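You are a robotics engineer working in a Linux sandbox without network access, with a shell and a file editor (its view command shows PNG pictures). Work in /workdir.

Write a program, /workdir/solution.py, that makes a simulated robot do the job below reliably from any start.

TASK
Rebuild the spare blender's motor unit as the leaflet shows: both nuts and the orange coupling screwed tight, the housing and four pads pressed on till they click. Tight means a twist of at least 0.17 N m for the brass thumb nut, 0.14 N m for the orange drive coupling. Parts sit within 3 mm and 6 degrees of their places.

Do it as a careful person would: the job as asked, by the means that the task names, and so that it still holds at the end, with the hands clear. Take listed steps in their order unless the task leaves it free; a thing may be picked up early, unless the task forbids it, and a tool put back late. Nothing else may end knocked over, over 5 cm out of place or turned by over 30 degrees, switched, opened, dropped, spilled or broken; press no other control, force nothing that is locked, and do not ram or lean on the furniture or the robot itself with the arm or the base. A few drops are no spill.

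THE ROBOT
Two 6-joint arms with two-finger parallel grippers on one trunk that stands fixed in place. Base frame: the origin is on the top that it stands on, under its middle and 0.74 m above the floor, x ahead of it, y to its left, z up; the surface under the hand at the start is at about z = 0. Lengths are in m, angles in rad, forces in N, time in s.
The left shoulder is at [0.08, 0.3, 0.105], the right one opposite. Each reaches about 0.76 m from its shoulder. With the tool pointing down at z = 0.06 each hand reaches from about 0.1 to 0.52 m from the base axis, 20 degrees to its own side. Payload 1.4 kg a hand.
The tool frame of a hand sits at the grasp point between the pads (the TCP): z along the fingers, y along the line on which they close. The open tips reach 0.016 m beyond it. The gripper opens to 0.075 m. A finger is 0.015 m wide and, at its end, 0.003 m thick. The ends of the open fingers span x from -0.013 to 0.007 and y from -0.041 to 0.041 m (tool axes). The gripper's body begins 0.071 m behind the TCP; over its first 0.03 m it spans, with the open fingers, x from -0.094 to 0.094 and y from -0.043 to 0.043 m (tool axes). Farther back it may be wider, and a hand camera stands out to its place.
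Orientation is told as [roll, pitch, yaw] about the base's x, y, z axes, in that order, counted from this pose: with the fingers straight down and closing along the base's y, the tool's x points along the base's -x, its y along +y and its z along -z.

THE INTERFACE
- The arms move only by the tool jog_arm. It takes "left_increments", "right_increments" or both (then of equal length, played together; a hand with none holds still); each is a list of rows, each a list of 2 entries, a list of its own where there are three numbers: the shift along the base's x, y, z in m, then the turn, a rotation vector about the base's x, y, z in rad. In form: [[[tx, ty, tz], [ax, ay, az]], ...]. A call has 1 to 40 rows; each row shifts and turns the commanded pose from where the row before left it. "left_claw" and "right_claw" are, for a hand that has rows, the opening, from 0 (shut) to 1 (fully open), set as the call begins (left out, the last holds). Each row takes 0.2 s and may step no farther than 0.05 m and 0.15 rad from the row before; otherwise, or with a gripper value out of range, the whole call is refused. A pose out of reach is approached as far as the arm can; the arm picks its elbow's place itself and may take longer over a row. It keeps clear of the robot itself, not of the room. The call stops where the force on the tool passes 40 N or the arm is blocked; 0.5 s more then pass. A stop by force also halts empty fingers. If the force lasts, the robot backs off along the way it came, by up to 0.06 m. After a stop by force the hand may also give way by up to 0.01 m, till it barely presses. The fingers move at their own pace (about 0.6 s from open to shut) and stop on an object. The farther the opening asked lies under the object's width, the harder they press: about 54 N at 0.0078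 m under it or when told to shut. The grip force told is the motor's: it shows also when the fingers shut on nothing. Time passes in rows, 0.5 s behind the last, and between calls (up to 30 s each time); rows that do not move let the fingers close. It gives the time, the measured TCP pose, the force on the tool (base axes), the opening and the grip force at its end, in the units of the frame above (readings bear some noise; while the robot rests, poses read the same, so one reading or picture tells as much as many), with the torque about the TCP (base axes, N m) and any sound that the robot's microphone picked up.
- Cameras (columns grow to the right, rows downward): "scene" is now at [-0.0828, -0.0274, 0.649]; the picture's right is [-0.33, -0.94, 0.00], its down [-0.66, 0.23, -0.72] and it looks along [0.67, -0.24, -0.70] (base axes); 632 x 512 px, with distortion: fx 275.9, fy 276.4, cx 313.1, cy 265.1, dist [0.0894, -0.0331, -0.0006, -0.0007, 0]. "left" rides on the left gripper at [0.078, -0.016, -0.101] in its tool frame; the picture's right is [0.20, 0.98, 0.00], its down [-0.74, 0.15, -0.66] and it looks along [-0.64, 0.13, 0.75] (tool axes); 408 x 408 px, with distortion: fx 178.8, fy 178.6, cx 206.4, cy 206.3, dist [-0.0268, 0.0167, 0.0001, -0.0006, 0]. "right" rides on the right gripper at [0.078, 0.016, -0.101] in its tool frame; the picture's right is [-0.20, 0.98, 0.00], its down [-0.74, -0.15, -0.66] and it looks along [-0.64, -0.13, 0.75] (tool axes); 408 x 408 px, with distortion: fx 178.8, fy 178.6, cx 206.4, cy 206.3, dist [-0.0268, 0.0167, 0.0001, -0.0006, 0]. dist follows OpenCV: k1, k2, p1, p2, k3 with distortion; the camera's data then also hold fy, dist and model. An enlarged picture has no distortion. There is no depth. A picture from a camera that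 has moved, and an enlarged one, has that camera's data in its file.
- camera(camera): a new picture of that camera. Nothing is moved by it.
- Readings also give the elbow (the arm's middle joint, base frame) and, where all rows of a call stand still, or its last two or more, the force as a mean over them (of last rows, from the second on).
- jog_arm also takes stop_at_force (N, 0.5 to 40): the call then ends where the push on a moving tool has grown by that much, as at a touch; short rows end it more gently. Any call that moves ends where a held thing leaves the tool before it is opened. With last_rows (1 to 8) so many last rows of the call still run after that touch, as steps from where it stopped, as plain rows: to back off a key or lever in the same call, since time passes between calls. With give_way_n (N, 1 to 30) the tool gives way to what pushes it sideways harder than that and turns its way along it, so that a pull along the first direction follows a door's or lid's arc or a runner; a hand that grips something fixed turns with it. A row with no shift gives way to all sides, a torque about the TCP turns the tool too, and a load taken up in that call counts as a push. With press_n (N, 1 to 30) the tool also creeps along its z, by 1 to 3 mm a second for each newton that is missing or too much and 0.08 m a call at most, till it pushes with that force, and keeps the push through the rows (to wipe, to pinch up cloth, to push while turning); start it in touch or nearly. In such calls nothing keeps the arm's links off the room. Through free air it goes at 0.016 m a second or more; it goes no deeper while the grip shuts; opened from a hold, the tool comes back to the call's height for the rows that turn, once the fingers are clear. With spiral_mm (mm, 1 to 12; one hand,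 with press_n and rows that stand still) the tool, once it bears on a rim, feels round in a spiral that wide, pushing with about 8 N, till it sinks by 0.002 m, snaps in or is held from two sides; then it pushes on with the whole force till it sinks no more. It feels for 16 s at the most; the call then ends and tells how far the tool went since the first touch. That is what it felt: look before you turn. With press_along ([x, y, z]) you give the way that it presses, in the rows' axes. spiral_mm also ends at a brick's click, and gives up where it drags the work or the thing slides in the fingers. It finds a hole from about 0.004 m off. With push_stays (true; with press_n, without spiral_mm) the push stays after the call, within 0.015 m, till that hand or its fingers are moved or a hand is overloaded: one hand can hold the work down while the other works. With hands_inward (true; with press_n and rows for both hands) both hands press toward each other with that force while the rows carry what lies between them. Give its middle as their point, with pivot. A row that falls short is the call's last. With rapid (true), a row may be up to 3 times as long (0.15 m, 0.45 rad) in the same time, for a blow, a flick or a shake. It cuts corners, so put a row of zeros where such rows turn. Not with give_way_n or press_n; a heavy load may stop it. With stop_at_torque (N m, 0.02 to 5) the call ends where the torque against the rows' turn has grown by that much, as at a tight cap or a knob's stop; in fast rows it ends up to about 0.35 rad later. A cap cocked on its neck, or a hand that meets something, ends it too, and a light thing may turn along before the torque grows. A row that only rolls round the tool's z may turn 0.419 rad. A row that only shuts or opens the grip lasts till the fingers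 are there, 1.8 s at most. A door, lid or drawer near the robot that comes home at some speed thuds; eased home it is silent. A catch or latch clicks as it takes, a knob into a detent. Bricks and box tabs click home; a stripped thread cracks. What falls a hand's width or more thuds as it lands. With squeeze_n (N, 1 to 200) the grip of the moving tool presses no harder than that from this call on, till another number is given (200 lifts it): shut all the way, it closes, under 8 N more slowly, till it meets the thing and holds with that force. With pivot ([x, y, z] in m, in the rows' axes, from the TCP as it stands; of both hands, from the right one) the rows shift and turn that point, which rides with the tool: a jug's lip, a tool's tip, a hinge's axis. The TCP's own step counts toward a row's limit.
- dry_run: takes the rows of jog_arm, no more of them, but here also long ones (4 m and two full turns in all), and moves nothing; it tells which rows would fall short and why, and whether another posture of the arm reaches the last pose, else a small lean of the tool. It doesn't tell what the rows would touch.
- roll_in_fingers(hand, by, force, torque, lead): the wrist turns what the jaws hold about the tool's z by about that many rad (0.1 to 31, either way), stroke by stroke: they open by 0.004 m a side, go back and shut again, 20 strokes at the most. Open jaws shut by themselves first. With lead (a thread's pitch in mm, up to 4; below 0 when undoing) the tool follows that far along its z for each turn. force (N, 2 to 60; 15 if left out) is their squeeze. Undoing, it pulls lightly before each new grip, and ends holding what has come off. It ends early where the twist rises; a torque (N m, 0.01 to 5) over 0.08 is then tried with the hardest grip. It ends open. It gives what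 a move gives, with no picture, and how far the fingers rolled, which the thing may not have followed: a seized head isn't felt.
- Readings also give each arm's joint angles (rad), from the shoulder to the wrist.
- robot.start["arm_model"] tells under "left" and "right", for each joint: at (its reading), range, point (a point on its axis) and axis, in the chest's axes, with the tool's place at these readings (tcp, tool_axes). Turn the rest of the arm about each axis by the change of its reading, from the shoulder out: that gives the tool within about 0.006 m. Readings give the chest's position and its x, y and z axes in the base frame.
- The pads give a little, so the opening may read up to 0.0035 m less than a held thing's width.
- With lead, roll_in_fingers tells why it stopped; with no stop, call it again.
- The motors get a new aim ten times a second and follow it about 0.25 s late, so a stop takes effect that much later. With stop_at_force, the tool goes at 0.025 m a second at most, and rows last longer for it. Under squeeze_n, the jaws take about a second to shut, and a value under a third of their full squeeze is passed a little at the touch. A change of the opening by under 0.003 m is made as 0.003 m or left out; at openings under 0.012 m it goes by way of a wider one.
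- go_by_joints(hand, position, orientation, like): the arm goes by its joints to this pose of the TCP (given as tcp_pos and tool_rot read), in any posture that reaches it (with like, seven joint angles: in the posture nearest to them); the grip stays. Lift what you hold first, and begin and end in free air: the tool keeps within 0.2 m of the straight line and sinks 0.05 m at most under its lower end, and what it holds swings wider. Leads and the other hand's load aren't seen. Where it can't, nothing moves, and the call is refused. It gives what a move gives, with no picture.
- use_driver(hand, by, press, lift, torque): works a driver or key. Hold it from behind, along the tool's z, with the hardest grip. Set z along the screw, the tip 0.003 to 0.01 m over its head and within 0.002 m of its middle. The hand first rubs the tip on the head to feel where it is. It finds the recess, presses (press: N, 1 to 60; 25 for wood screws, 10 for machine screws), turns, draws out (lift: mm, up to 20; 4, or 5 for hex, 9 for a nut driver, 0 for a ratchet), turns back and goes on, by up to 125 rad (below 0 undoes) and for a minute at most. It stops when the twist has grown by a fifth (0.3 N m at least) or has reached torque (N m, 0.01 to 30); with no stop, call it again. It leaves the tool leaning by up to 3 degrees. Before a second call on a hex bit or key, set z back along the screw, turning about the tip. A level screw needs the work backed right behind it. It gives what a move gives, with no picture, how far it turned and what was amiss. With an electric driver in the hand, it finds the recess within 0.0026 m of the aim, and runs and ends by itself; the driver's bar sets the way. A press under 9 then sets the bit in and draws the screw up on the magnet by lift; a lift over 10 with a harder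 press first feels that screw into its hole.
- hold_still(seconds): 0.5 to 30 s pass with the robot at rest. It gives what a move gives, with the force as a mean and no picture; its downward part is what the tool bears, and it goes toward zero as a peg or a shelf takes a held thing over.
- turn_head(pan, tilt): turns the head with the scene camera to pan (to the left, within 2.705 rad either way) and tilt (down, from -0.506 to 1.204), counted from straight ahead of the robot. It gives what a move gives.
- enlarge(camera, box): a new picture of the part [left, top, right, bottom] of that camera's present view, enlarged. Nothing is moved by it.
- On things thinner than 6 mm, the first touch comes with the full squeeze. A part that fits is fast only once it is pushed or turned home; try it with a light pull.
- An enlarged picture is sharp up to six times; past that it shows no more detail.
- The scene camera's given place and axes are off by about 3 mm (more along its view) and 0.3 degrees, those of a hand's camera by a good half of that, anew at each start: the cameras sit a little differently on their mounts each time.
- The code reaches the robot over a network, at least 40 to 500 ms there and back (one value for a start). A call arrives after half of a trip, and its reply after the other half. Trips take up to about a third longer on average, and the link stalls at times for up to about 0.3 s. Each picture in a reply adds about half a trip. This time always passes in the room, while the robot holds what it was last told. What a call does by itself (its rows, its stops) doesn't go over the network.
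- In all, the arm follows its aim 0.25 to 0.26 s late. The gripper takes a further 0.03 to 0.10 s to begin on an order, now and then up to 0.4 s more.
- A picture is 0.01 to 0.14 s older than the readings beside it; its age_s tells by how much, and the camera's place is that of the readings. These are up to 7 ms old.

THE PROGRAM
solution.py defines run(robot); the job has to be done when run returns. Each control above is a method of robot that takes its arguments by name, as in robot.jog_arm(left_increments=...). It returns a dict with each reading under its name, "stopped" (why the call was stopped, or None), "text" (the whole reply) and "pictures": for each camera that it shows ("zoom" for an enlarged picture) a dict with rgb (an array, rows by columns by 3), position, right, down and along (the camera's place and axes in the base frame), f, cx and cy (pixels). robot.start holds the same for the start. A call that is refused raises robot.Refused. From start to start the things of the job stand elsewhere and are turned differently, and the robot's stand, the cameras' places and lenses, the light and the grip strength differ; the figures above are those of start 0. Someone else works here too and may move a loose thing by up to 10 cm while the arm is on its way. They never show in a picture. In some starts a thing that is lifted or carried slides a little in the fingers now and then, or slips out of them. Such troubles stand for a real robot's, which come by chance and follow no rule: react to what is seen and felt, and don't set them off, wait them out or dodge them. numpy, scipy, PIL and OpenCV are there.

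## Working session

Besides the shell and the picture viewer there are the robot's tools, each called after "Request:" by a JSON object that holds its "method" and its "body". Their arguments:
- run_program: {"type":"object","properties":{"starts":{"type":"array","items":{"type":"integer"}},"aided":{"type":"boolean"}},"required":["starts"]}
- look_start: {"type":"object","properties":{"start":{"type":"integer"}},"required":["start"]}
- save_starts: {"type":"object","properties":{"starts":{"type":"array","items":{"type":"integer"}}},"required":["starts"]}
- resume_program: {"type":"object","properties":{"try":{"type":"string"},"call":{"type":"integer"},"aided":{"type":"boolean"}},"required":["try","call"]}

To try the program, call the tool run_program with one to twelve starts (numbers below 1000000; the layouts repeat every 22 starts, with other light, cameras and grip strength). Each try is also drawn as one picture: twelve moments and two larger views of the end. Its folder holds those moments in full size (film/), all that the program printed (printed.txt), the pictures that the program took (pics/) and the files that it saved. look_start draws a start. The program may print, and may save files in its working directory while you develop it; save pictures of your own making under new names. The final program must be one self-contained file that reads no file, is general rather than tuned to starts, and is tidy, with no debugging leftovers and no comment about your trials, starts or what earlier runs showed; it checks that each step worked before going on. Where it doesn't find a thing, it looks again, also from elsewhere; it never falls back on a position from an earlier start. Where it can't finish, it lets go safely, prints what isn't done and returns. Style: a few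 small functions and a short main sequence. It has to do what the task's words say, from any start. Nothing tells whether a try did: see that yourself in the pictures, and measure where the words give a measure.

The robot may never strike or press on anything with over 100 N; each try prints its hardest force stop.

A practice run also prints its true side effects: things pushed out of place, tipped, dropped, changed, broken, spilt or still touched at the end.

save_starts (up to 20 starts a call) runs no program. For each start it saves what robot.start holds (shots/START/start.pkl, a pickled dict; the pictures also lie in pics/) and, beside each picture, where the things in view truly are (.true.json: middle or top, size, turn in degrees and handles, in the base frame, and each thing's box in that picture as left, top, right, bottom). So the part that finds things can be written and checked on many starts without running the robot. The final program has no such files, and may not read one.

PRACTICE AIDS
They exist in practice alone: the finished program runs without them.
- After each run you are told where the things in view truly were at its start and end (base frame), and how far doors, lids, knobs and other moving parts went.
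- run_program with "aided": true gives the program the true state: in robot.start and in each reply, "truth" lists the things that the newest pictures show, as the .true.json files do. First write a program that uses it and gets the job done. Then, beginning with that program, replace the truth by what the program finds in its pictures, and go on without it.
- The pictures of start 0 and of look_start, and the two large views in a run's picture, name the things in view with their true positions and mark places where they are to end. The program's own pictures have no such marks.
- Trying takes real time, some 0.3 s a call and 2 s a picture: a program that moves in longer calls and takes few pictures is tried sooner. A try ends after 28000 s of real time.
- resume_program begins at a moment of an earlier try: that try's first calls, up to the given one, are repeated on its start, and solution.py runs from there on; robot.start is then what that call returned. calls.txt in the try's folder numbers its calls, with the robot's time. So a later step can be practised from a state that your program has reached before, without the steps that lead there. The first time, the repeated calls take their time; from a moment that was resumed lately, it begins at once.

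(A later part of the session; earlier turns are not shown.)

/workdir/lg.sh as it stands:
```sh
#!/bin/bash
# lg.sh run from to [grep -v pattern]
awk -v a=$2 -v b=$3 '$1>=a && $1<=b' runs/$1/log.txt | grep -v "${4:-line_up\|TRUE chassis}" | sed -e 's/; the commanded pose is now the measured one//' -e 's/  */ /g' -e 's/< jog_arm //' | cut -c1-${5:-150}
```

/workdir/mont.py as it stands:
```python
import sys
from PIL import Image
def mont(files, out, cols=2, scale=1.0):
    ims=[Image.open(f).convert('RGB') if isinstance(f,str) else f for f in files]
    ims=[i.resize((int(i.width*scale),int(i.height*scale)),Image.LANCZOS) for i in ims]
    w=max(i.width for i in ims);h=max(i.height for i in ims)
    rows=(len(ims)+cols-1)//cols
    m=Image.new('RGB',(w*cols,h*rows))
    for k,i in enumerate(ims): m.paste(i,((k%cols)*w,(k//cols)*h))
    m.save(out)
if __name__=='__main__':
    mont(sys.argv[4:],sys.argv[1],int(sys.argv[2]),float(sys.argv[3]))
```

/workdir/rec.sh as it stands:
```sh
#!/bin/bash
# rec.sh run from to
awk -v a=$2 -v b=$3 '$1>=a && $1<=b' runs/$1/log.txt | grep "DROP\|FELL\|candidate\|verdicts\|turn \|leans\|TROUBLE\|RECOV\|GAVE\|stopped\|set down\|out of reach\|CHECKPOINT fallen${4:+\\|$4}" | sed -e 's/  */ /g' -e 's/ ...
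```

```bash
cd /workdir && ./lg.sh 028_start241 523 567 "zzz" 140; ./lg.sh 028_start226 211 251 zzz 200;  ./lg.sh 028_start226 307 361 zzz 140; ./lg.sh 028_start227 340 372 zzz 200
```

```text
 523.1 travel left 0 0 [ 2. -2.5 -1.7 -3.7 11.5 0.5]
 523.1 lying #32 switch 0.43 d [0. 0. 0. 0. 0. 0.] at [180.6 -35.8 1.2]
 523.1 verdicts [(133, 1), (123, 1), (115, 180), (111, 179), (109, 180)]
 523.1 RECOVERED switch [180.7 -36.1 0.5]
 523.1 plan switch left 0.4123
 556.7 travel left 0 0 [ 0.3 3.4 2.3 -14. 1. 12.9]
 556.7 look #33 switch 0.83 d [-1.1 -0. 1.3 1.8 11.3 2.3] at [179.6 -36.1 1.8]
 560.8 line_up 1 [ 1. 0.6 -1.1 -1.3 0.8 2.2]
 560.8 look #34 switch 0.73 d [ 1.8 0.6 -0.1 -4.4 2.7 3.7] at [181.5 -35.5 1.7]
 564.0 at grip [ 0.2 1.7 -4.6 1.6 7.8 3. ]
 565.3 gripped 0.0221 20.4 [ 3. -2.7 2.1 -14.4 -12.8 -4.1]
 566.3 TROUBLE the fingers did not close on the switch
 211.7 travel left 0 0 [-1.2 0.4 -1.6 7.9 -1.3 13.9]
 211.7 lying #28 mount 0.31 d [0. 0. 0. 0. 0. 0.] at [304.5 177.7 14.4]
 211.7 verdicts [(70, 2), (15, 65), (14, 64), (12, 63), (3, 86)]
 211.7 RECOVERED mount [302.5 174.7 15.9]
 211.7 plan mount left 0.9689
 211.7 relay [140. -40. 0.] 0.8713 0.1114
 223.3 travel left 0 0.002355 [ 3.5 -0.2 5.7 -7.5 -12. 5.7]
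 223.3 look #29 mount 0.85 d [ 1.7 -0.6 -2.8 34.1 10.9 0.6] at [304.2 174.1 13.1]
 234.9 line_up 5 [ 2.4 -3.5 2.8 -17.6 -11.5 -1.5]
 234.9 look #30 mount 0.66 d [ 1.1 1.3 0.4 23.5 10.3 0.8] at [305.3 175.5 13.5]
 238.1 at grip [-4.1 1.6 2.4 1.1 15.4 -1.3]
 243.8 gripped 0.0293 14.4 [-2.6 0.8 2.4 -1.1 9.8 -1.5]
 244.6 TROUBLE the fingers did not close on the mount
 250.8 travel left 0.35 0 [ 32.3 -26.2 -11.6 89.5 -11.1 114.4]
 250.8 TROUBLE the left arm was stopped on its way
 307.5 travel left 0 0 [-1.6 -0.9 -0.9 4.4 -4.5 10.2]
 307.5 lying #34 mount 0.32 d [0. 0. 0. 0. 0. 0.] at [325.4 174.8 13.9]
 307.5 verdicts [(59, 1), (58, 4), (12, 64), (11, 66), (1, 66)]
 307.5 RECOVERED mount [325.4 174.8 13.9]
 307.5 plan mount left 1.07
 307.5 relay [140. -40. 0.] 0.9595 0.1139
 326.3 travel left 0.25 0 [ -0.9 -0.9 3. 0.2 -5.8 -12.9]
 326.3 look #35 mount 0.77 d [-2.5 -2.2 -0. 20.4 21.4 -0.2] at [322.8 172.6 13.9]
 330.5 line_up 1 [ 1.1 -0.4 -0.1 2.3 0.5 -4. ]
 330.5 look #36 mount 0.66 d [-0.2 -0.3 -0.6 -0.3 -2.1 0. ] at [322.6 172.3 13.3]
 332.0 at grip [ 0.8 0.1 1.2 -2.6 0.2 2.9]
 334.0 gripped 0.0154 9.3 [-0.4 0.3 -1.6 -0.3 7.4 -3.8]
 341.4 travel left 0.25 0.00728 [ 0.2 1.3 7.3 -15.9 2.1 11.9]
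 341.4 look #37 chassis 0.84 d [-7.8 6.5 -4. 7.7 0.5 0.4] at [308.4 110.1 -4. ]
 341.4 held #38 mount 0.58 d [ 0.8 -0.7 -1.6 -1.5 1.6 -0.1] at [353. 140. 111.3]
 346.0 line_up 1 [-0.5 0. -1.1 -5.4 0.4 4.8]
 346.0 look #39 chassis 0.88 d [ 1.3 0.7 0.8 -2.8 0.6 4.5] at [310.8 108.5 0.5]
 346.0 held #40 mount 0.62 d [ 0.5 0. -0.6 4.9 12.8 0.1] at [345.1 145.3 95. ]
 350.4 line_up 1 [ 0.2 0.1 0.4 4.7 -1.4 -1.7]
 351.4 lowered mount to 0.0219 at [ 0.5 0.1 22.4] [0.0, -0.7, 0.9]
 353.2 lowered mount to -0.003 at [ 0.5 0.1 -1.9] [-0.7, -1.3, 4.2]
 353.2 look #41 chassis 0.85 d [ 0. 0.1 -1.3 0.4 0.6 0.3] at [310.7 108.8 -1. ]
 353.2 held #42 mount 0.60 d [-0.4 0.2 0.4 -2.4 -1.9 0. ] at [345.4 146.3 58.1]
 353.2 SEEN mount [ 0.1 0. -0.3] [-5. -0.7 1.5]
 356.1 CHECK #43 mount 0.81 d [ -1.6 0.9 2.1 -8.6 -22.5 0. ] at [343.8 147.2 60.5]
 356.1 plan mount left 0.2308
 360.6 travel left 0.07 0.00758 [ 1.8 -0.2 4.7 -0.1 -4.4 1.4]
 360.6 look #44 mount 0.14 d [ 9.5 -29.5 -16.5 0.2 0.2 -0. ] at [227. 297.4 -8.5]
 360.6 TROUBLE the mount is not where it was
 340.9 set down [ 0.3 -2.6 0.1 -5.4 -5.2 -801.5] [1.2, -1.0, 5.5]
 350.3 travel left 0.35 0 [ 2.2 -3.5 2.3 6.9 3.9 -0.8]
 358.0 travel right 0 0 [ 1.9 2.2 4.5 23.5 -12. 9.8]
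 358.0 look #54 mount 0.02 d [-22.7 10.8 23.7 -0.1 -0.1 -0. ] at [138.2 8.6 23.7]
 358.0 TROUBLE the mount is not where it was
 360.4 travel left 0.35 0 [ -1.1 -1.5 2.4 3.9 -11.9 0.7]
 365.7 travel right 0.35 0 [-3.4 -3.6 -3.7 5.2 28.5 0.1]
 365.7 unit #55 chassis 0.75 d [-13.2 -4.7 6.6 -0.8 -0.9 -4.5] at [ 365.5 -217.1 5.9]
 365.7 survey 19
 365.7 plan mount right 0.3817
 365.7 right hand out of reach, approached as far as the arm can: row 23 (row 23: the arm would meet the robot's body; short by 0.006 m and 0.017 rad)
```

```bash
cd /workdir && n(){ awk -v a=$2 -v b=$3 '$1>=a && $1<=b' runs/028_start$1/log.txt | grep -o "\(lying\|look\) #[0-9]*" | sed 's/.*#//' | head -$4 | xargs printf "runs/028_start$1/v/%03d.jpg "; }; python mont.py /tmp/a.png 6 0.55 $(n 241 523 567 3) $(n 241 795 839 3) $(n 223 1222 1282 6) $(n 222 213 248 3) $(n 226 582 634 3) $(n 226 634 690 2) $(n 221 1920 1951 4) $(n 241 1400 1700 6)
```

```text
Traceback (most recent call last):
  File "/workdir/mont.py", line 12, in <module>
    mont(sys.argv[4:],sys.argv[1],int(sys.argv[2]),float(sys.argv[3]))
    ~~~~^^^^^^^^^^^^^^^^^^^^^^^^^^^^^^^^^^^^^^^^^^^^^^^^^^^^^^^^^^^^^^
  File "/workdir/mont.py", line 4, in mont
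    ims=[Image.open(f).convert('RGB') if isinstance(f,str) else f for f in files]
         ~~~~~~~~~~^^^
FileNotFoundError: [Errno 2] No such file or directory: 'runs/028_start221/v/000.jpg'
```

View /tmp/a.png

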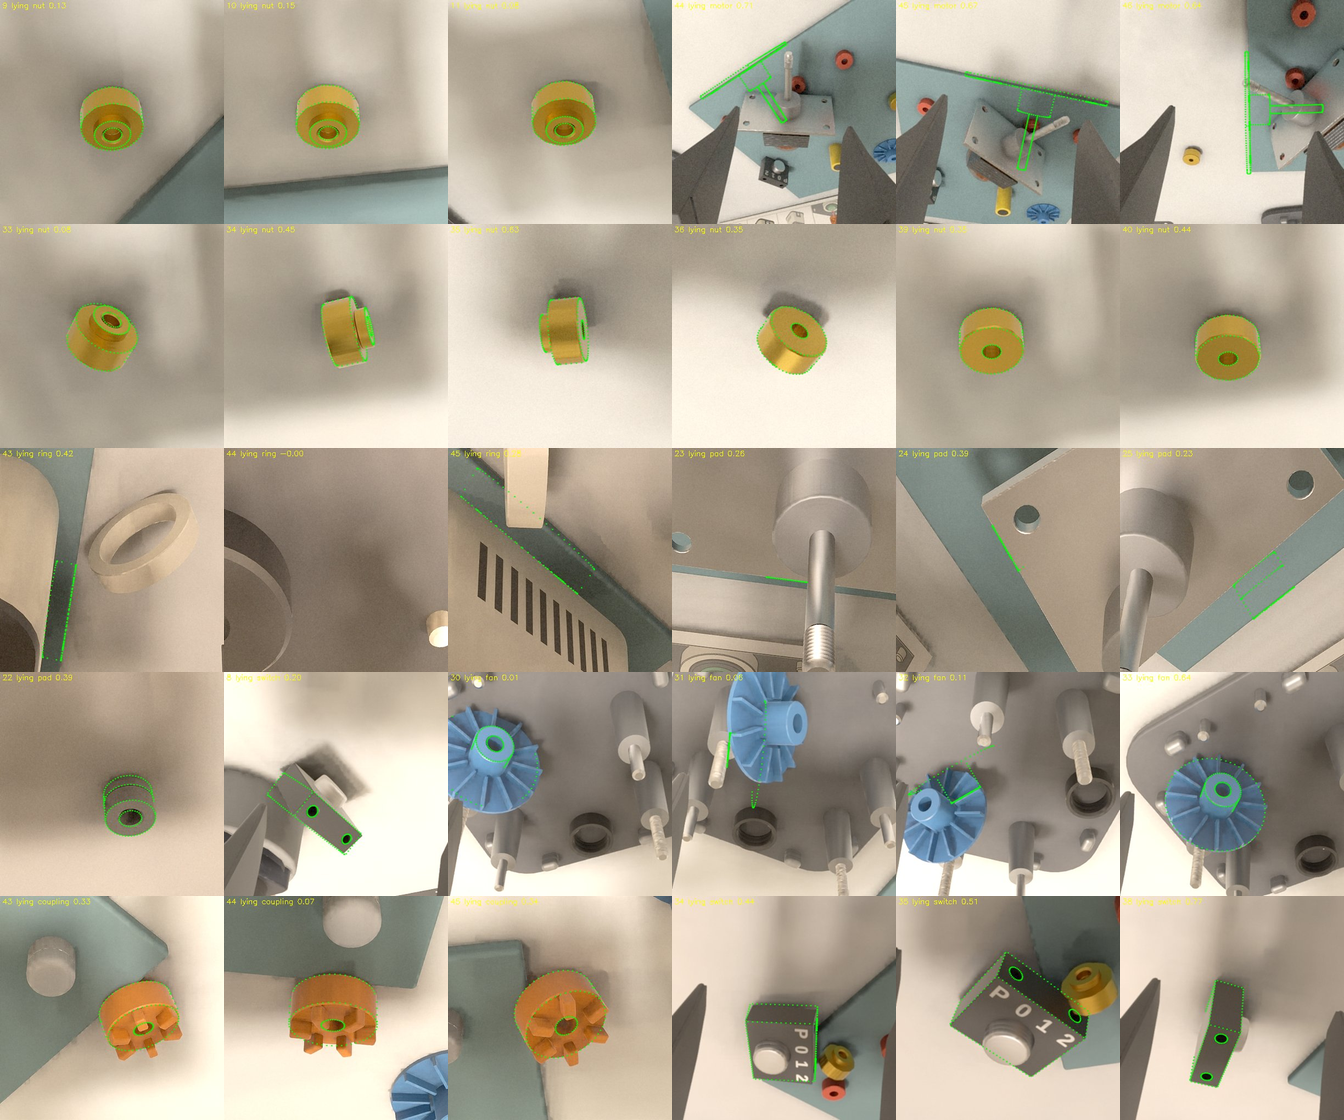

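```bash
cd /workdir && ./rec.sh 028_start241 1220 1700 "look #\|gripped" 130 | grep -v "FELL.*, 0\]$" | head -30; echo; ./rec.sh 028_start220 1480 2400 "look #.*pad\|gripped" 130 | grep -v "FELL.*, 0\]$\|candidate\| -$" | head -50
```

```text
1243.7 look #61 switch 0.78 d [-17.6 14.9 14.9 -14.1 -58.7 13.5] at [185.5 -38. 23.7]
1245.8 look #62 switch 0.59 d [-2.2 0.9 -0.5 20.2 21.8 -9.5] at [183.3 -37.1 23.2]
1249.4 gripped 0.049 20.6 [ 0.8 -1.1 -2.2 -8.4 -0.6 4.5]
1257.6 set down [-2.3 5.6 4.9 30.3 18.5 1.3] [0.6, -0.2, 6.1]
1312.8 verdicts [(125, 1), (120, 1), (119, 1), (109, 179), (109, 177)]
1312.8 RECOVERED switch [159.4 -44.6 0.4]
1333.2 look #66 switch 0.81 d [ 0. -0.3 1.6 1.2 12.2 2.4] at [159.5 -44.9 2.1]
1337.1 look #67 switch 0.72 d [ 1.3 -0.1 0.2 -7.6 3.9 4.4] at [160.8 -45.1 2.3]
1342.8 gripped 0 19.1 [ 2. 2.1 -3. 1.2 -9.5 2.7]
1343.8 TROUBLE the fingers did not close on the switch
1343.8 GAVE UP switch the fingers did not close on the switch
1350.8 look #68 mount 0.78 d [-1.2 -5.9 -2. 10.9 -0.5 0.1] at [220.3 262.3 6. ]
1353.0 look #69 mount 0.66 d [ 0.4 -0. -1. 0.6 1.7 -0. ] at [222.1 266.5 7. ]
1356.5 gripped 0.0158 10.3 [ 0.4 1.1 -1.3 5.3 5.1 1. ]
1363.7 DROP mount [304.9 222.9 118.9] 0.5923
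1364.7 TROUBLE dropped
1388.3 CHECKPOINT fallen mount call 394
1388.3 FELL mount [[0.402, 0.206, 0.008], [-0.003, 0.02], -23.0, 90]
1390.9 candidate mount [407.4 213.3 0. ]
1414.5 verdicts [(84, 88), (81, 88), (25, 86), (12, 62), (9, 59)]
1414.5 turn mount left 3.57 0.01741 [160. -40. 0.]
1414.5 leans [87. 6. 6. 87.]
1428.6 look #74 mount 0.80 d [-0.8 -0.7 -0.8 1. -0. -6.8] at [403.1 208.9 11.5]
1432.6 look #75 mount 0.73 d [ 0.2 0.6 0.3 4.3 -1.6 -5. ] at [403.3 209.5 11.8]
1438.0 gripped 0.0149 9.3 [ -0.3 -2. 0.8 -13.9 -4. -8.5]
1451.2 set down [ -0.3 -3. 8.1 -18. -17.3 4.6] [0.2, -2.8, 11.5]
1475.5 verdicts [(89, 90), (88, 90), (20, 70), (14, 78), (11, 58)]
1475.5 turn mount right 0.4426 0.01741 [160. -40. 0.]
1475.5 leans [88. 40. 34. 13.]
1493.0 look #79 mount 0.82 d [-32.8 12.8 5.4 -26.5 36.6 9.3] at [132.2 -25.6 19.4]

1481.7 TROUBLE the pad slipped out of the fingers
1496.5 CHECKPOINT fallen pad call 901
1496.5 FELL pad [[0.384, -0.186, 0.127], [0.114, 0.139], -52.0, 90]
1530.7 verdicts [(47, 88), (40, 91), (23, 102), (10, 23), (6, 62)]
1530.7 turn pad right 1.082 0.01807 [160. 0. 0.]
1530.7 leans [88. 46. 34. 8.]
1544.2 look #169 pad 0.46 d [13.6 2.3 -3.7 -7.6 10.9 -8.2] at [ 406. -172.1 125.6]
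1549.0 look #170 pad 0.00 d [0. 0. 0. 0. 0. 0.] at [ 406. -172.1 125.6]
1549.0 TROUBLE the pad is not where it was
1563.5 CHECKPOINT fallen pad call 940
1563.5 FELL pad [[0.384, -0.186, 0.127], [0.114, 0.139], -52.0, 90]
1597.4 verdicts [(71, 87), (69, 92), (45, 94), (42, 92), (32, 94)]
1597.4 turn pad right 1.112 0.01813 [160. 0. 0.]
1597.4 leans [86. 40. 34. 12.]
1610.9 look #175 pad 0.36 d [ -8.7 -17.5 14.7 -1.9 -7.8 -97.8] at [ 386. -193.8 142.1]
1610.9 TROUBLE the pad is not where it was
1610.9 GAVE UP pad the pad is not where it was
1617.5 look #176 pad 0.65 d [ -0. -0.2 -0.8 30.5 -42.9 63.4] at [ 394.6 -176.5 126.5]
1622.3 look #177 pad 0.66 d [ 0.4 -1.9 -0. -10.6 14.8 24.5] at [ 395.1 -178.4 126.5]
1627.7 gripped 0.0165 9.7 [ 1. -0.4 -2.5 2.9 0.4 2.2]
1629.0 TROUBLE the right arm cannot reach [ 0.3 -0.3 0.1]
1634.5 set down [-0.2 0.4 -2.7 -0. -0.7 -0.8] [6.3, -0.2, 6.4]
1653.8 CHECKPOINT fallen pad call 992
1653.8 FELL pad [[0.385, -0.191, 0.127], [0.116, 0.138], -46.0, 90]
1685.6 verdicts [(12, 91), (12, 44), (4, 80), (1, 129), (-2, 112)]
1718.4 verdicts [(12, 117), (11, 118), (6, 101), (5, 5)]
1910.3 verdicts [(45, 92), (27, 87), (25, 87), (20, 26), (17, 154)]
1910.3 turn pad right 0.9298 0.01814 [160. 0. 0.]
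1910.3 leans [86. 52. 34. 1.]
1921.9 look #197 pad 0.00 d [0. 0. 0. 0. 0. 0.] at [ 393.9 -180.5 128.1]
1921.9 TROUBLE the pad is not where it was
1937.5 CHECKPOINT fallen pad call 1141
1937.5 FELL pad [[0.385, -0.191, 0.127], [0.116, 0.138], -46.0, 90]
1967.7 verdicts [(38, 91), (21, 80), (18, 90), (16, 89), (15, 101)]
2000.9 verdicts [(18, 11), (9, 166), (8, 89), (-1, 114)]
2033.4 verdicts [(15, 108), (5, 71), (2, 96), (-2, 109)]
2230.6 verdicts [(18, 91), (13, 21), (12, 94), (-4, 90)]
2370.9 TROUBLE no pad is to be found
2391.4 CHECKPOINT fallen pad call 1369
2391.4 FELL pad [[0.385, -0.191, 0.127], [0.116, 0.138], -46.0, 90]
```

```bash
cd /workdir && cat > pic.sh <<'E'
#!/bin/bash
# pic.sh cols scale  run:from:to:n ...   -> /tmp/a.png
rm -f /tmp/a.png; c=$1; s=$2; shift 2; F=""
for x in "$@"; do IFS=: read r a b n <<< "$x"
F="$F $(awk -v a=$a -v b=$b '$1>=a && $1<=b' runs/$r/log.txt | grep -o "${TAGS:-\(lying\|look\)} #[0-9]*" | sed 's/.*#//' | head -$n | xargs -r printf "runs/$r/v/%03d.jpg ")"; done
python mont.py /tmp/a.png $c $s $F
E
chmod +x pic.sh; R=028_start; ./pic.sh 6 0.55 ${R}241:523:567:3 ${R}241:1312:1345:3 ${R}223:1222:1282:6 ${R}222:213:248:3 ${R}226:582:634:3 ${R}226:635:690:2 ${R}220:1500:1550:4 ${R}241:1490:1700:6; ./rec.sh 028_start241 1493 1700 "look #\|gripped" 130 | grep -v "FELL.*, 0\]$" | head
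```

```text
1493.0 look #79 mount 0.82 d [-32.8 12.8 5.4 -26.5 36.6 9.3] at [132.2 -25.6 19.4]
1497.6 look #80 mount 0.78 d [ -0.9 0.5 -0.8 37.6 -52. -14.4] at [131.3 -25.2 18.6]
1502.1 gripped 0.0145 11.3 [ 0.1 -0.4 -2.4 -5. 2.5 -0.8]
1510.7 set down [ -3.4 3.5 15.9 9.8 48.6 -34.5] [2.5, -1.3, 14.0]
1542.5 verdicts [(114, 86), (111, 86), (110, 86), (46, 74), (39, 6)]
1542.5 turn mount right 0.6028 0.01751 [160. -40. 0.]
1542.5 leans [86. 40. 34. 12.]
1558.9 look #84 mount 0.42 d [-21.1 9. 0.3 35.2 19.1 7.2] at [151. -10.5 15.3]
1558.9 TROUBLE the mount is not where it was
1583.4 CHECKPOINT fallen mount call 477
```

View /tmp/a.png

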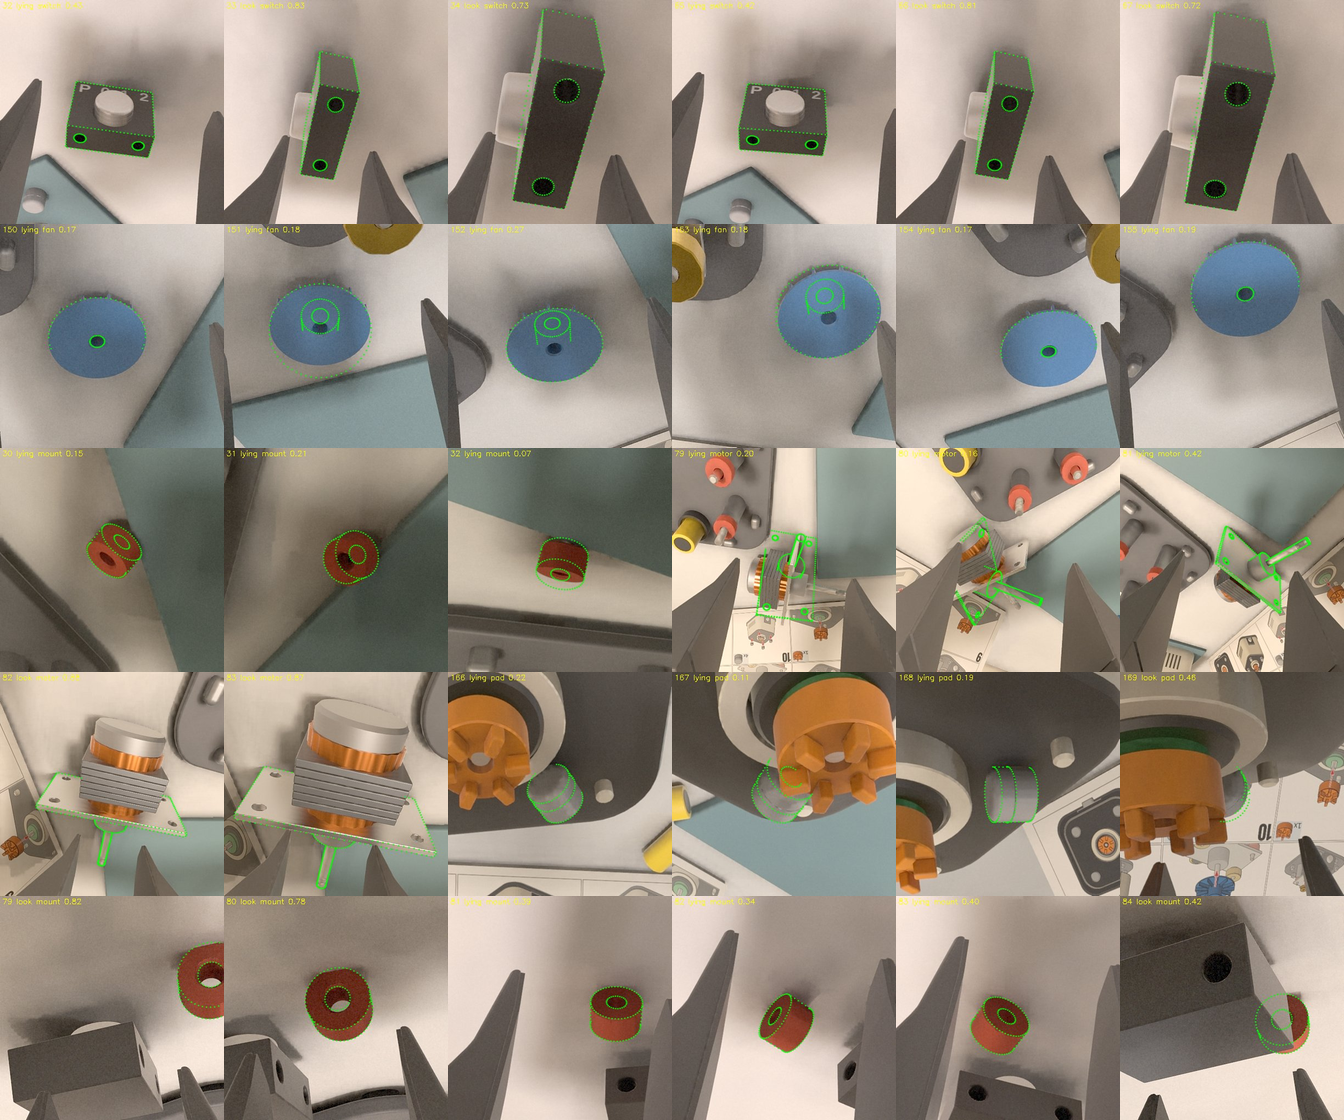

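```bash
cd /workdir && R=028_start; TAGS="\(lying\|CHECK\)" ./pic.sh 6 0.55 ${R}223:127:162:3 ${R}223:200:228:3 ${R}223:268:305:3 ${R}223:345:375:3 ${R}223:380:430:1 ${R}241:111:144:2 ${R}221:590:663:3 ${R}235:147:216:3 ${R}235:282:351:3
```

```text
(no output)
```

View /tmp/a.png

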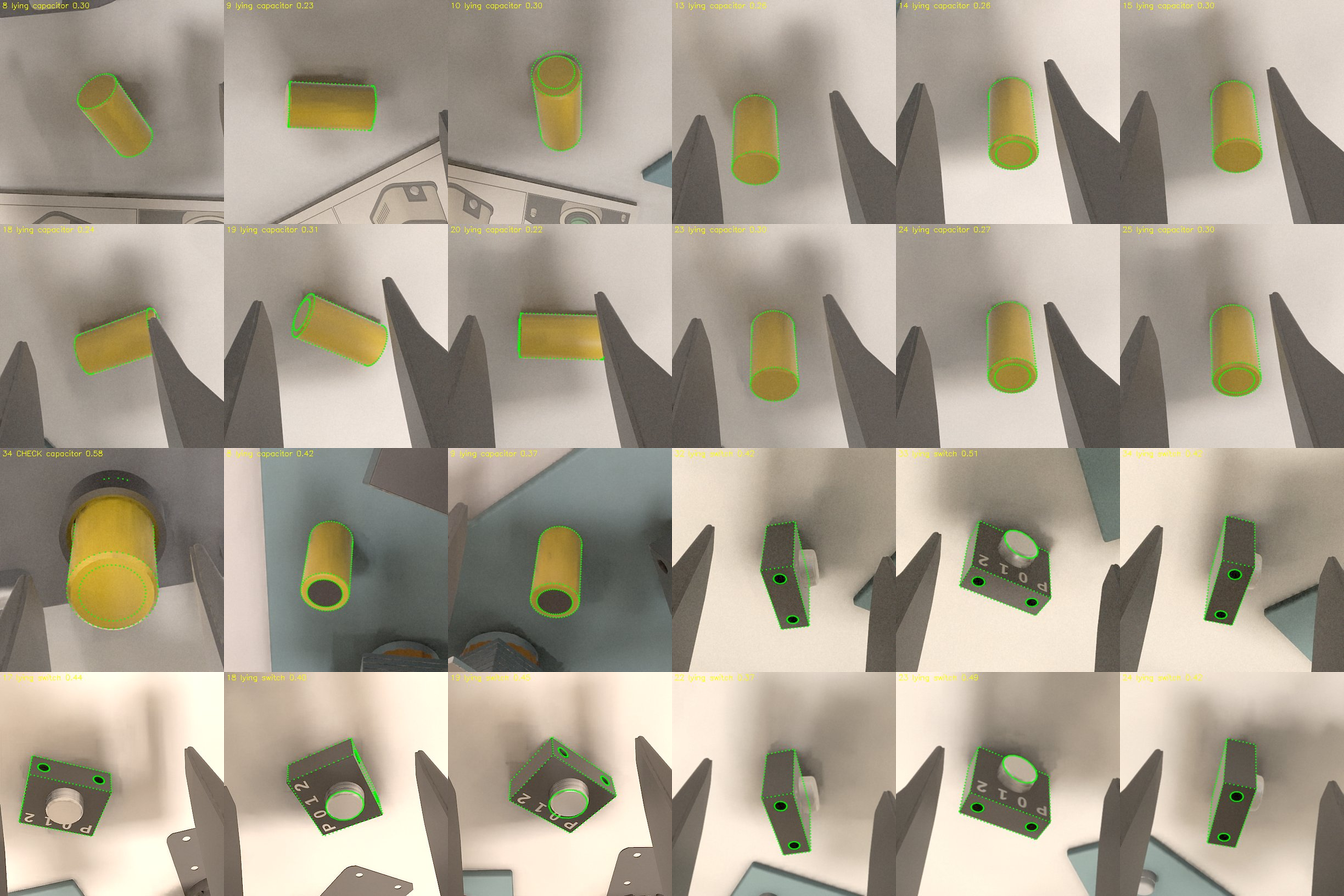

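```bash
cd /workdir && ls && wc -l src/*.py && cat src/a_geometry.py src/b_vision.py
```

```text
__pycache__
an1.py
an2.py
an3.py
an4.py
bias.py
bias2.py
build.py
cal1.py
cal2.py
cal3.py
cal4.py
cal5.py
cal6.py
cal7.py
cal8.py
calib.py
ck.py
clicks.py
cv.py
dd.py
dev.py
devrun.py
devsolution.py
devtruth.py
dropdata.py
droptest.py
ed.py
fails.py
fake.py
final_v025.py
lg.sh
lie.py
mont.py
old_test010.py
pic.sh
pics
rec.sh
runs
sheet.py
shots
solution.py
src
src_v019
src_v021
src_v022
src_v023
src_v024
src_v025
start0
stats.py
tight.py
vis0.py
viz.py
  197 src/a_geometry.py
  143 src/b_vision.py
  128 src/c_parts.py
  158 src/c_search.py
  189 src/d_arm.py
   99 src/e_plan.py
  267 src/f_bench.py
  133 src/g_job.py
  306 src/h_build.py
 1620 total
import contextlib
import functools
import itertools
import re

import cv2
import numpy as np
from scipy.spatial import ConvexHull
from scipy.spatial.transform import Rotation

cv2.setNumThreads(1)
MM = 0.001
DOWN = np.diag([-1.0, 1.0, -1.0])


class Trouble(Exception):
    """A step did not work."""


class Fall(Trouble):
    """A part has got away, and may lie anywhere and anyhow."""


# ---------------------------------------------------------------- poses

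def turn(vector):
    return cv2.Rodrigues(np.array(vector, float))[0]


def turn_of(R):
    return Rotation.from_matrix(R).as_rotvec()


def pose(position=(0, 0, 0), R=np.eye(3)):
    T = np.eye(4)
    T[:3, :3], T[:3, 3] = R, position
    return T


def standing(x, y, z, yaw=0.0):
    return pose((x, y, z), turn((0, 0, yaw)))


def pointing(position, yaw, tilt=0.0):
    """A tool pose: heading yaw, the fingers tilted forward from straight down."""
    return pose(position, turn((0, 0, yaw)) @ turn((0, -tilt, 0)) @ DOWN)


def raised(T, dz):
    return pose((0, 0, dz)) @ T


def yaw_of(T):
    return np.arctan2(T[1, 0] - T[0, 1], T[0, 0] + T[1, 1])


def upright(T, z=None):
    return standing(T[0, 3], T[1, 3], T[2, 3] if z is None else z, yaw_of(T))


def wrap(angle, period=2 * np.pi):
    return (angle + period / 2) % period - period / 2


def gap(A, B):
    """The shift and the turn, in base axes, that lead from pose A to pose B."""
    return np.r_[B[:3, 3] - A[:3, 3], turn_of(B[:3, :3] @ A[:3, :3].T)]


def apply(T, points):
    return points @ T[:3, :3].T + T[:3, 3]


inv, norm = np.linalg.inv, np.linalg.norm


# ---------------------------------------------------------------- shapes (given in mm, kept in m)

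def rim(x, y, z, hx, hy, r, spacing):
    """Points and tangents round a level rounded rectangle."""
    points, tangents = [], []
    n = max(4, int(np.ceil(r * np.pi / 2 / spacing))) if r else 0
    for k, signs in enumerate([(1, 1), (-1, 1), (-1, -1), (1, -1)]):
        straight = 2 * ((hy if k % 2 else hx) - r)
        m = round(straight / spacing)
        a = np.r_[k + (np.arange(n) + 0.5) / max(n, 1), np.full(m, k + 1)] * np.pi / 2
        run = np.r_[np.zeros(n), (np.arange(m) + 0.5) / max(m, 1) * straight]
        t = np.c_[-np.sin(a), np.cos(a), 0 * a]
        corner = (x + signs[0] * (hx - r), y + signs[1] * (hy - r), z)
        points.append(corner + r * np.c_[np.cos(a), np.sin(a), 0 * a] + run[:, None] * t)
        tangents.append(t)
    return np.vstack(points) * MM, np.vstack(tangents)


def segment(a, b, spacing):
    a, b = np.array(a, float), np.array(b, float)
    n = max(2, int(norm(b - a) / spacing))
    return (a + np.outer((np.arange(n) + 0.5) / n, b - a)) * MM, np.tile((b - a) / norm(b - a), (n, 1))


def hull(points):
    """The bounding planes of a convex body."""
    return np.unique(np.round(ConvexHull(points).equations, 6), axis=0)


class Solid:
    """An upright cylinder or rounded box, wider by flare at its foot; with no height, a level outline.

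    shows names the edges that a picture shows clearly: t(op rim), b(ottom rim), s(ides).
    """

    def __init__(self, x, y, z0, z1, r, half=None, flare=0.0, shows="ts"):
        hx, hy = half or (r, r)
        self.size, self.shows = (x, y, z0, z1, r, hx, hy, flare), shows
        self.spacing = float(np.clip((hx + hy) / 16, 0.9, 3))
        ends = {"t": (z1, 0), "b": (z0, flare)}
        self.rims = [rim(x, y, z, hx + g, hy + g, r and r + g, self.spacing)
                     for key, (z, g) in ends.items() if key in shows]
        self.planes, self.surface = None, np.zeros((0, 3))
        if z1 > z0:
            self.planes = hull(self.rings([(z0 + 0.15, flare - 0.15), (z1 - 0.15, -0.15)], 1e3))
            sides = np.linspace((z0, flare), (z1, 0), int((z1 - z0) / 8) + 2)
            self.surface = self.rings([*sides, *[(z1, -g) for g in np.arange(8, min(hx, hy), 8)]], 8)

    def rings(self, levels, spacing):
        """Points round the solid at these heights, each with its growth in width."""
        x, y, _, _, r, hx, hy, _ = self.size
        return np.vstack([rim(x, y, z, hx + g, hy + g, max(r + g, 0.3), spacing)[0] for z, g in levels])

    def edges(self, eye):
        """Points and tangents of the rims, and of the sides as seen from eye."""
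        x, y, z0, z1, r, hx, hy, flare = self.size
        found = list(self.rims)
        if z1 > z0 and "s" in self.shows:
            for signs in {(a * (hx > r), b * (hy > r)) for a in (1, -1) for b in (1, -1)}:
                centre = np.array([x + signs[0] * (hx - r), y + signs[1] * (hy - r)])
                d = eye[:2] / MM - centre
                spread = np.arccos(np.clip((r + flare * (z1 - eye[2] / MM) / (z1 - z0)) / norm(d), -1, 1))
                for a in np.arctan2(d[1], d[0]) + np.array([spread, -spread])[:2 if r else 1]:
                    n = np.array([np.cos(a), np.sin(a)])
                    if not r or (0 < spread < np.pi and min(n * signs) >= 0):
                        found.append(segment([*centre + (r + flare) * n, z0], [*centre + r * n, z1],
                                             1.3 * self.spacing))
        return found


class Wire:
    """A line of straight edges that hides nothing."""
    planes, surface = None, np.zeros((0, 3))

    def __init__(self, *points):
        self.lines = [segment(a, b, 0.8) for a, b in zip(points, points[1:])]

    def edges(self, eye):
        return self.lines


class Mark(Wire):
    """A line on a shape's -x face, which counts only where that face is seen fairly squarely."""

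    def edges(self, eye):
        return self.lines if self.lines[0][0][0, 0] - eye[0] > 0.25 * norm(eye) else []


class Shield(Wire):
    """A body that hides edges and shows none."""

    def __init__(self, planes):
        self.lines, self.planes = [], planes


def hole(x, y, z, r):
    return Solid(x, y, z, z, r)


def bodies(shape, T):
    """The planes of a shape's solids, with the shape at pose T."""
    return [s.planes @ inv(T) for s in shape if s.planes is not None]


def grown(planes, by):
    return planes - (0, 0, 0, by)


def hidden(points, eye, planes):
    """Which points the convex body hides from eye."""
    a, b = (planes[:, :3] @ np.atleast_2d(p).T + planes[:, 3:] for p in (points, eye))
    out = ~((a > 0) & (b > 0)).any(0)
    a = a[:, out]
    t = a / (a - b + 1e-15)
    out[out] = np.where(a > 0, t, 0).max(0) < np.where(b > 0, t, 1).min(0)
    return out


def clearance(points, obstacles):
    """Roughly the least distance from the points to the convex obstacles; below 0 inside one."""
    return min((p[:, :3] @ points.T + p[:, 3:]).max(0).min(initial=1.0) for p in obstacles)
from a_geometry import *  # dev


# ---------------------------------------------------------------- pictures

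def camera_pose(picture):
    axes = np.c_[picture["right"], picture["down"], picture["along"]]
    return pose(picture["position"], Rotation.from_matrix(axes).as_matrix())


class View:
    """An undistorted picture, its camera's pose, and the bodies that are known to block it."""

    def __init__(self, picture, T, blockers=()):
        self.rgb, self.f, self.centre = picture["rgb"], picture["f"], np.array([picture["cx"], picture["cy"]])
        self.T, self.blockers = T, list(blockers)

    def tones(self):
        return cv2.GaussianBlur(np.sqrt(self.rgb + np.float32(4)), (0, 0), 0.8)

    def pixels(self, points):
        X = apply(inv(self.T), points)
        return self.centre + self.f * X[..., :2] / np.maximum(X[..., 2:], 0.01)

    def slid(self, T, z):
        """Pose T slid along the line of sight to height z."""
        ray = T[:3, 3] - self.T[:3, 3]
        return pose(ray * (z - T[2, 3]) / ray[2]) @ T

    def shrunk(self, scale):
        rgb = cv2.resize(self.rgb, None, fx=scale, fy=scale, interpolation=cv2.INTER_AREA)
        cx, cy = (self.centre + 0.5) * scale - 0.5
        return View({"rgb": rgb, "f": self.f * scale, "cx": cx, "cy": cy}, self.T, self.blockers)

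    def inside(self, pixels):
        return ((pixels > 4) & (pixels < np.array(self.rgb.shape[1::-1]) - 5)).all(-1)

    def sample(self, pixels):
        u = pixels.astype(np.float32)
        return cv2.remap(self.tones, u[..., 0], u[..., 1], cv2.INTER_LINEAR, borderMode=cv2.BORDER_REPLICATE)

    def outline(self, shape, T, others=()):
        """The points and tangents, in the shape's own frame, of its edges that are in sight at pose T."""
        eye = (inv(T) @ self.T)[:3, 3]
        P, D = (np.vstack(c) for c in zip(*[e for s in shape for e in s.edges(eye)]))
        keep = self.inside(self.pixels(apply(T, P)))
        for planes in [b @ T for b in [*self.blockers, *others]] + bodies(shape, np.eye(4)):
            keep[keep] = ~hidden(P[keep], eye, planes)
        return P[keep], D[keep]

    def normals(self, P, D, T):
        U = self.pixels(apply(T, P))
        d = self.pixels(apply(T, P + 1e-5 * D)) - U
        return U, np.c_[-d[:, 1], d[:, 0]] / (norm(d, axis=1)[:, None] + 1e-12)

    def edges_near(self, U, N, reach):
        """For each pixel, the best edge within reach along its normal, and the strength of that edge."""
        k = np.arange(-int(reach) - 3, int(reach) + 4)
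        line = U[:, None] + k[:, None] * N[:, None]
        profile = sum(self.sample(line + j * N[:, None, ::-1] * (1, -1)) for j in (-1.5, 0, 1.5)) / 3
        g = norm(profile[:, 2:] - profile[:, :-2], axis=2) / 2
        mid, k, i = g[:, 1:-1], k[2:-2], np.arange(len(U))
        merit = ((mid >= g[:, :-2]) & (mid > g[:, 2:])) * np.minimum(mid, 0.5 + 0.2 * mid)
        j = (merit * np.exp(-0.5 * (k / (0.6 * reach)) ** 2)).argmax(1)
        a, b, c, found = g[i, j], g[i, j + 1], g[i, j + 2], merit[i, j] > 0
        offset = k[j] + 0.5 * (a - c) / np.minimum(a - 2 * b + c, -1e-6)
        return U + (offset * found)[:, None] * N, b * found


def edge_maps(tones, blur):
    """How clearly an edge runs through each pixel, for eight directions of its normal."""
    smooth = cv2.GaussianBlur(tones, (0, 0), blur)
    gx, gy = (cv2.Sobel(smooth, -1, *d, scale=max(blur, 1) / 8) for d in ((1, 0), (0, 1)))
    xx, xy, yy = (np.einsum("ijk,ijk->ij", a, b) for a, b in ((gx, gx), (gx, gy), (gy, gy)))
    angles = np.arange(8, dtype=np.float32) * np.pi / 8
    across = np.array([np.sqrt(abs(xx * c * c + 2 * xy * c * s + yy * s * s))
                       for c, s in zip(np.cos(angles), np.sin(angles))])
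    return np.clip(across - np.roll(across, 4, axis=0), 0, 0.4) / 0.4


def zoom(robot, camera, wide, T, points, margin, blockers=()):
    """An enlarged view that holds the points with a margin round them; the camera is at pose T."""
    X = apply(inv(T), points)
    depth, size = np.maximum(X[:, 2:], 0.02), np.array(wide["rgb"].shape[1::-1])
    middle, spare = (wide["cx"], wide["cy"]) + wide["f"] * X[:, :2] / depth, wide["f"] * margin / depth
    low, high = np.clip((middle - spare).min(0), 0, size), np.clip((middle + spare).max(0), 0, size)
    half = size / 2 * max(((high - low) / size).max(), 1 / 6)
    centre = np.clip((low + high) / 2, half, size - half)
    reply = robot.enlarge(camera=camera, box=[float(v) for v in (*centre - half, *centre + half)])
    return View(reply["pictures"]["zoom"], T, blockers)


def direction_bins(N):
    return np.round(np.arctan2(N[:, 1], N[:, 0]) / np.pi * 8).astype(int) % 8


def snap(view, shape, T, reach, others=()):
    """Pose T shifted across the view, by up to reach, so that the outline lies best on edges."""
    P, D = view.outline(shape, T, others)
    if len(P) < 12:
        return T
    every = len(P) // 300 + 1
    U, N = view.normals(P[::every], D[::every], T)
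    per_pixel = apply(inv(view.T) @ T, P)[:, 2].mean() / view.f
    k = max(1, round(reach / per_pixel / 25))
    n = int(reach / per_pixel / k) + 1
    low, high = np.round(U).min(0) - n * k, np.round(U).max(0) + n * k + 1
    pixels = np.stack(np.meshgrid(*map(np.arange, low, high)), -1)
    maps = edge_maps(view.sample(pixels), 0.8 * k)
    total = sum(maps[b, v:v + 2 * n * k + 1:k, u:u + 2 * n * k + 1:k]
                for b, (u, v) in zip(direction_bins(N), (np.round(U) - low - n * k).astype(int)))
    shift = (np.array(np.unravel_index(total.argmax(), total.shape))[::-1] - n) * k * per_pixel
    return pose(view.T[:3, :2] @ shift) @ T


def fit(view, shape, T, doubt, reach=0.0, others=()):
    """The pose near T at which the shape's edges lie on the picture's, and the share of them that do.

    doubt says how far T may be off: (sideways, up, tilt, yaw). reach is the width of a first rough search.
    """
    prior, stiffness = T, np.diag(1 / np.array(doubt)[[0, 0, 1, 2, 2, 3]] ** 2)
    if reach:
        T = snap(view, shape, T, reach, others)
    for stage, window in enumerate((11, 8, 6, 4.5, 3.2, 2.5, 2.5)):
        if stage % 3 == 0:
            P, D = view.outline(shape, T, others)
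            if len(P) < 12:
                return T, 0.0
        U, N = view.normals(P, D, T)
        targets, strength = view.edges_near(U, N, window)
        for width in np.array([0.5, 0.3, 0.2]) * window:
            local = inv(view.T) @ T
            X = apply(local, P)
            miss = ((targets - view.pixels(apply(T, P))) * N).sum(1)
            A = (np.c_[N, -(N * X[:, :2]).sum(1) / X[:, 2]] * view.f / X[:, 2:]) @ local[:3, :3]
            J = np.c_[A, np.cross(P, A)]
            weight = 0.5 * np.clip((strength - 0.08) / 0.25, 0, 1) / (1 + (miss / width) ** 2) ** 2
            drift = gap(np.eye(4), inv(prior) @ T)
            step = np.linalg.solve(J.T @ (J * weight[:, None]) + stiffness,
                                   J.T @ (weight * miss) - stiffness @ drift)
            T = T @ pose(step[:3], turn(step[3:]))
    return T, float(np.mean((abs(miss) < 1) & (strength > 0.15)))
```

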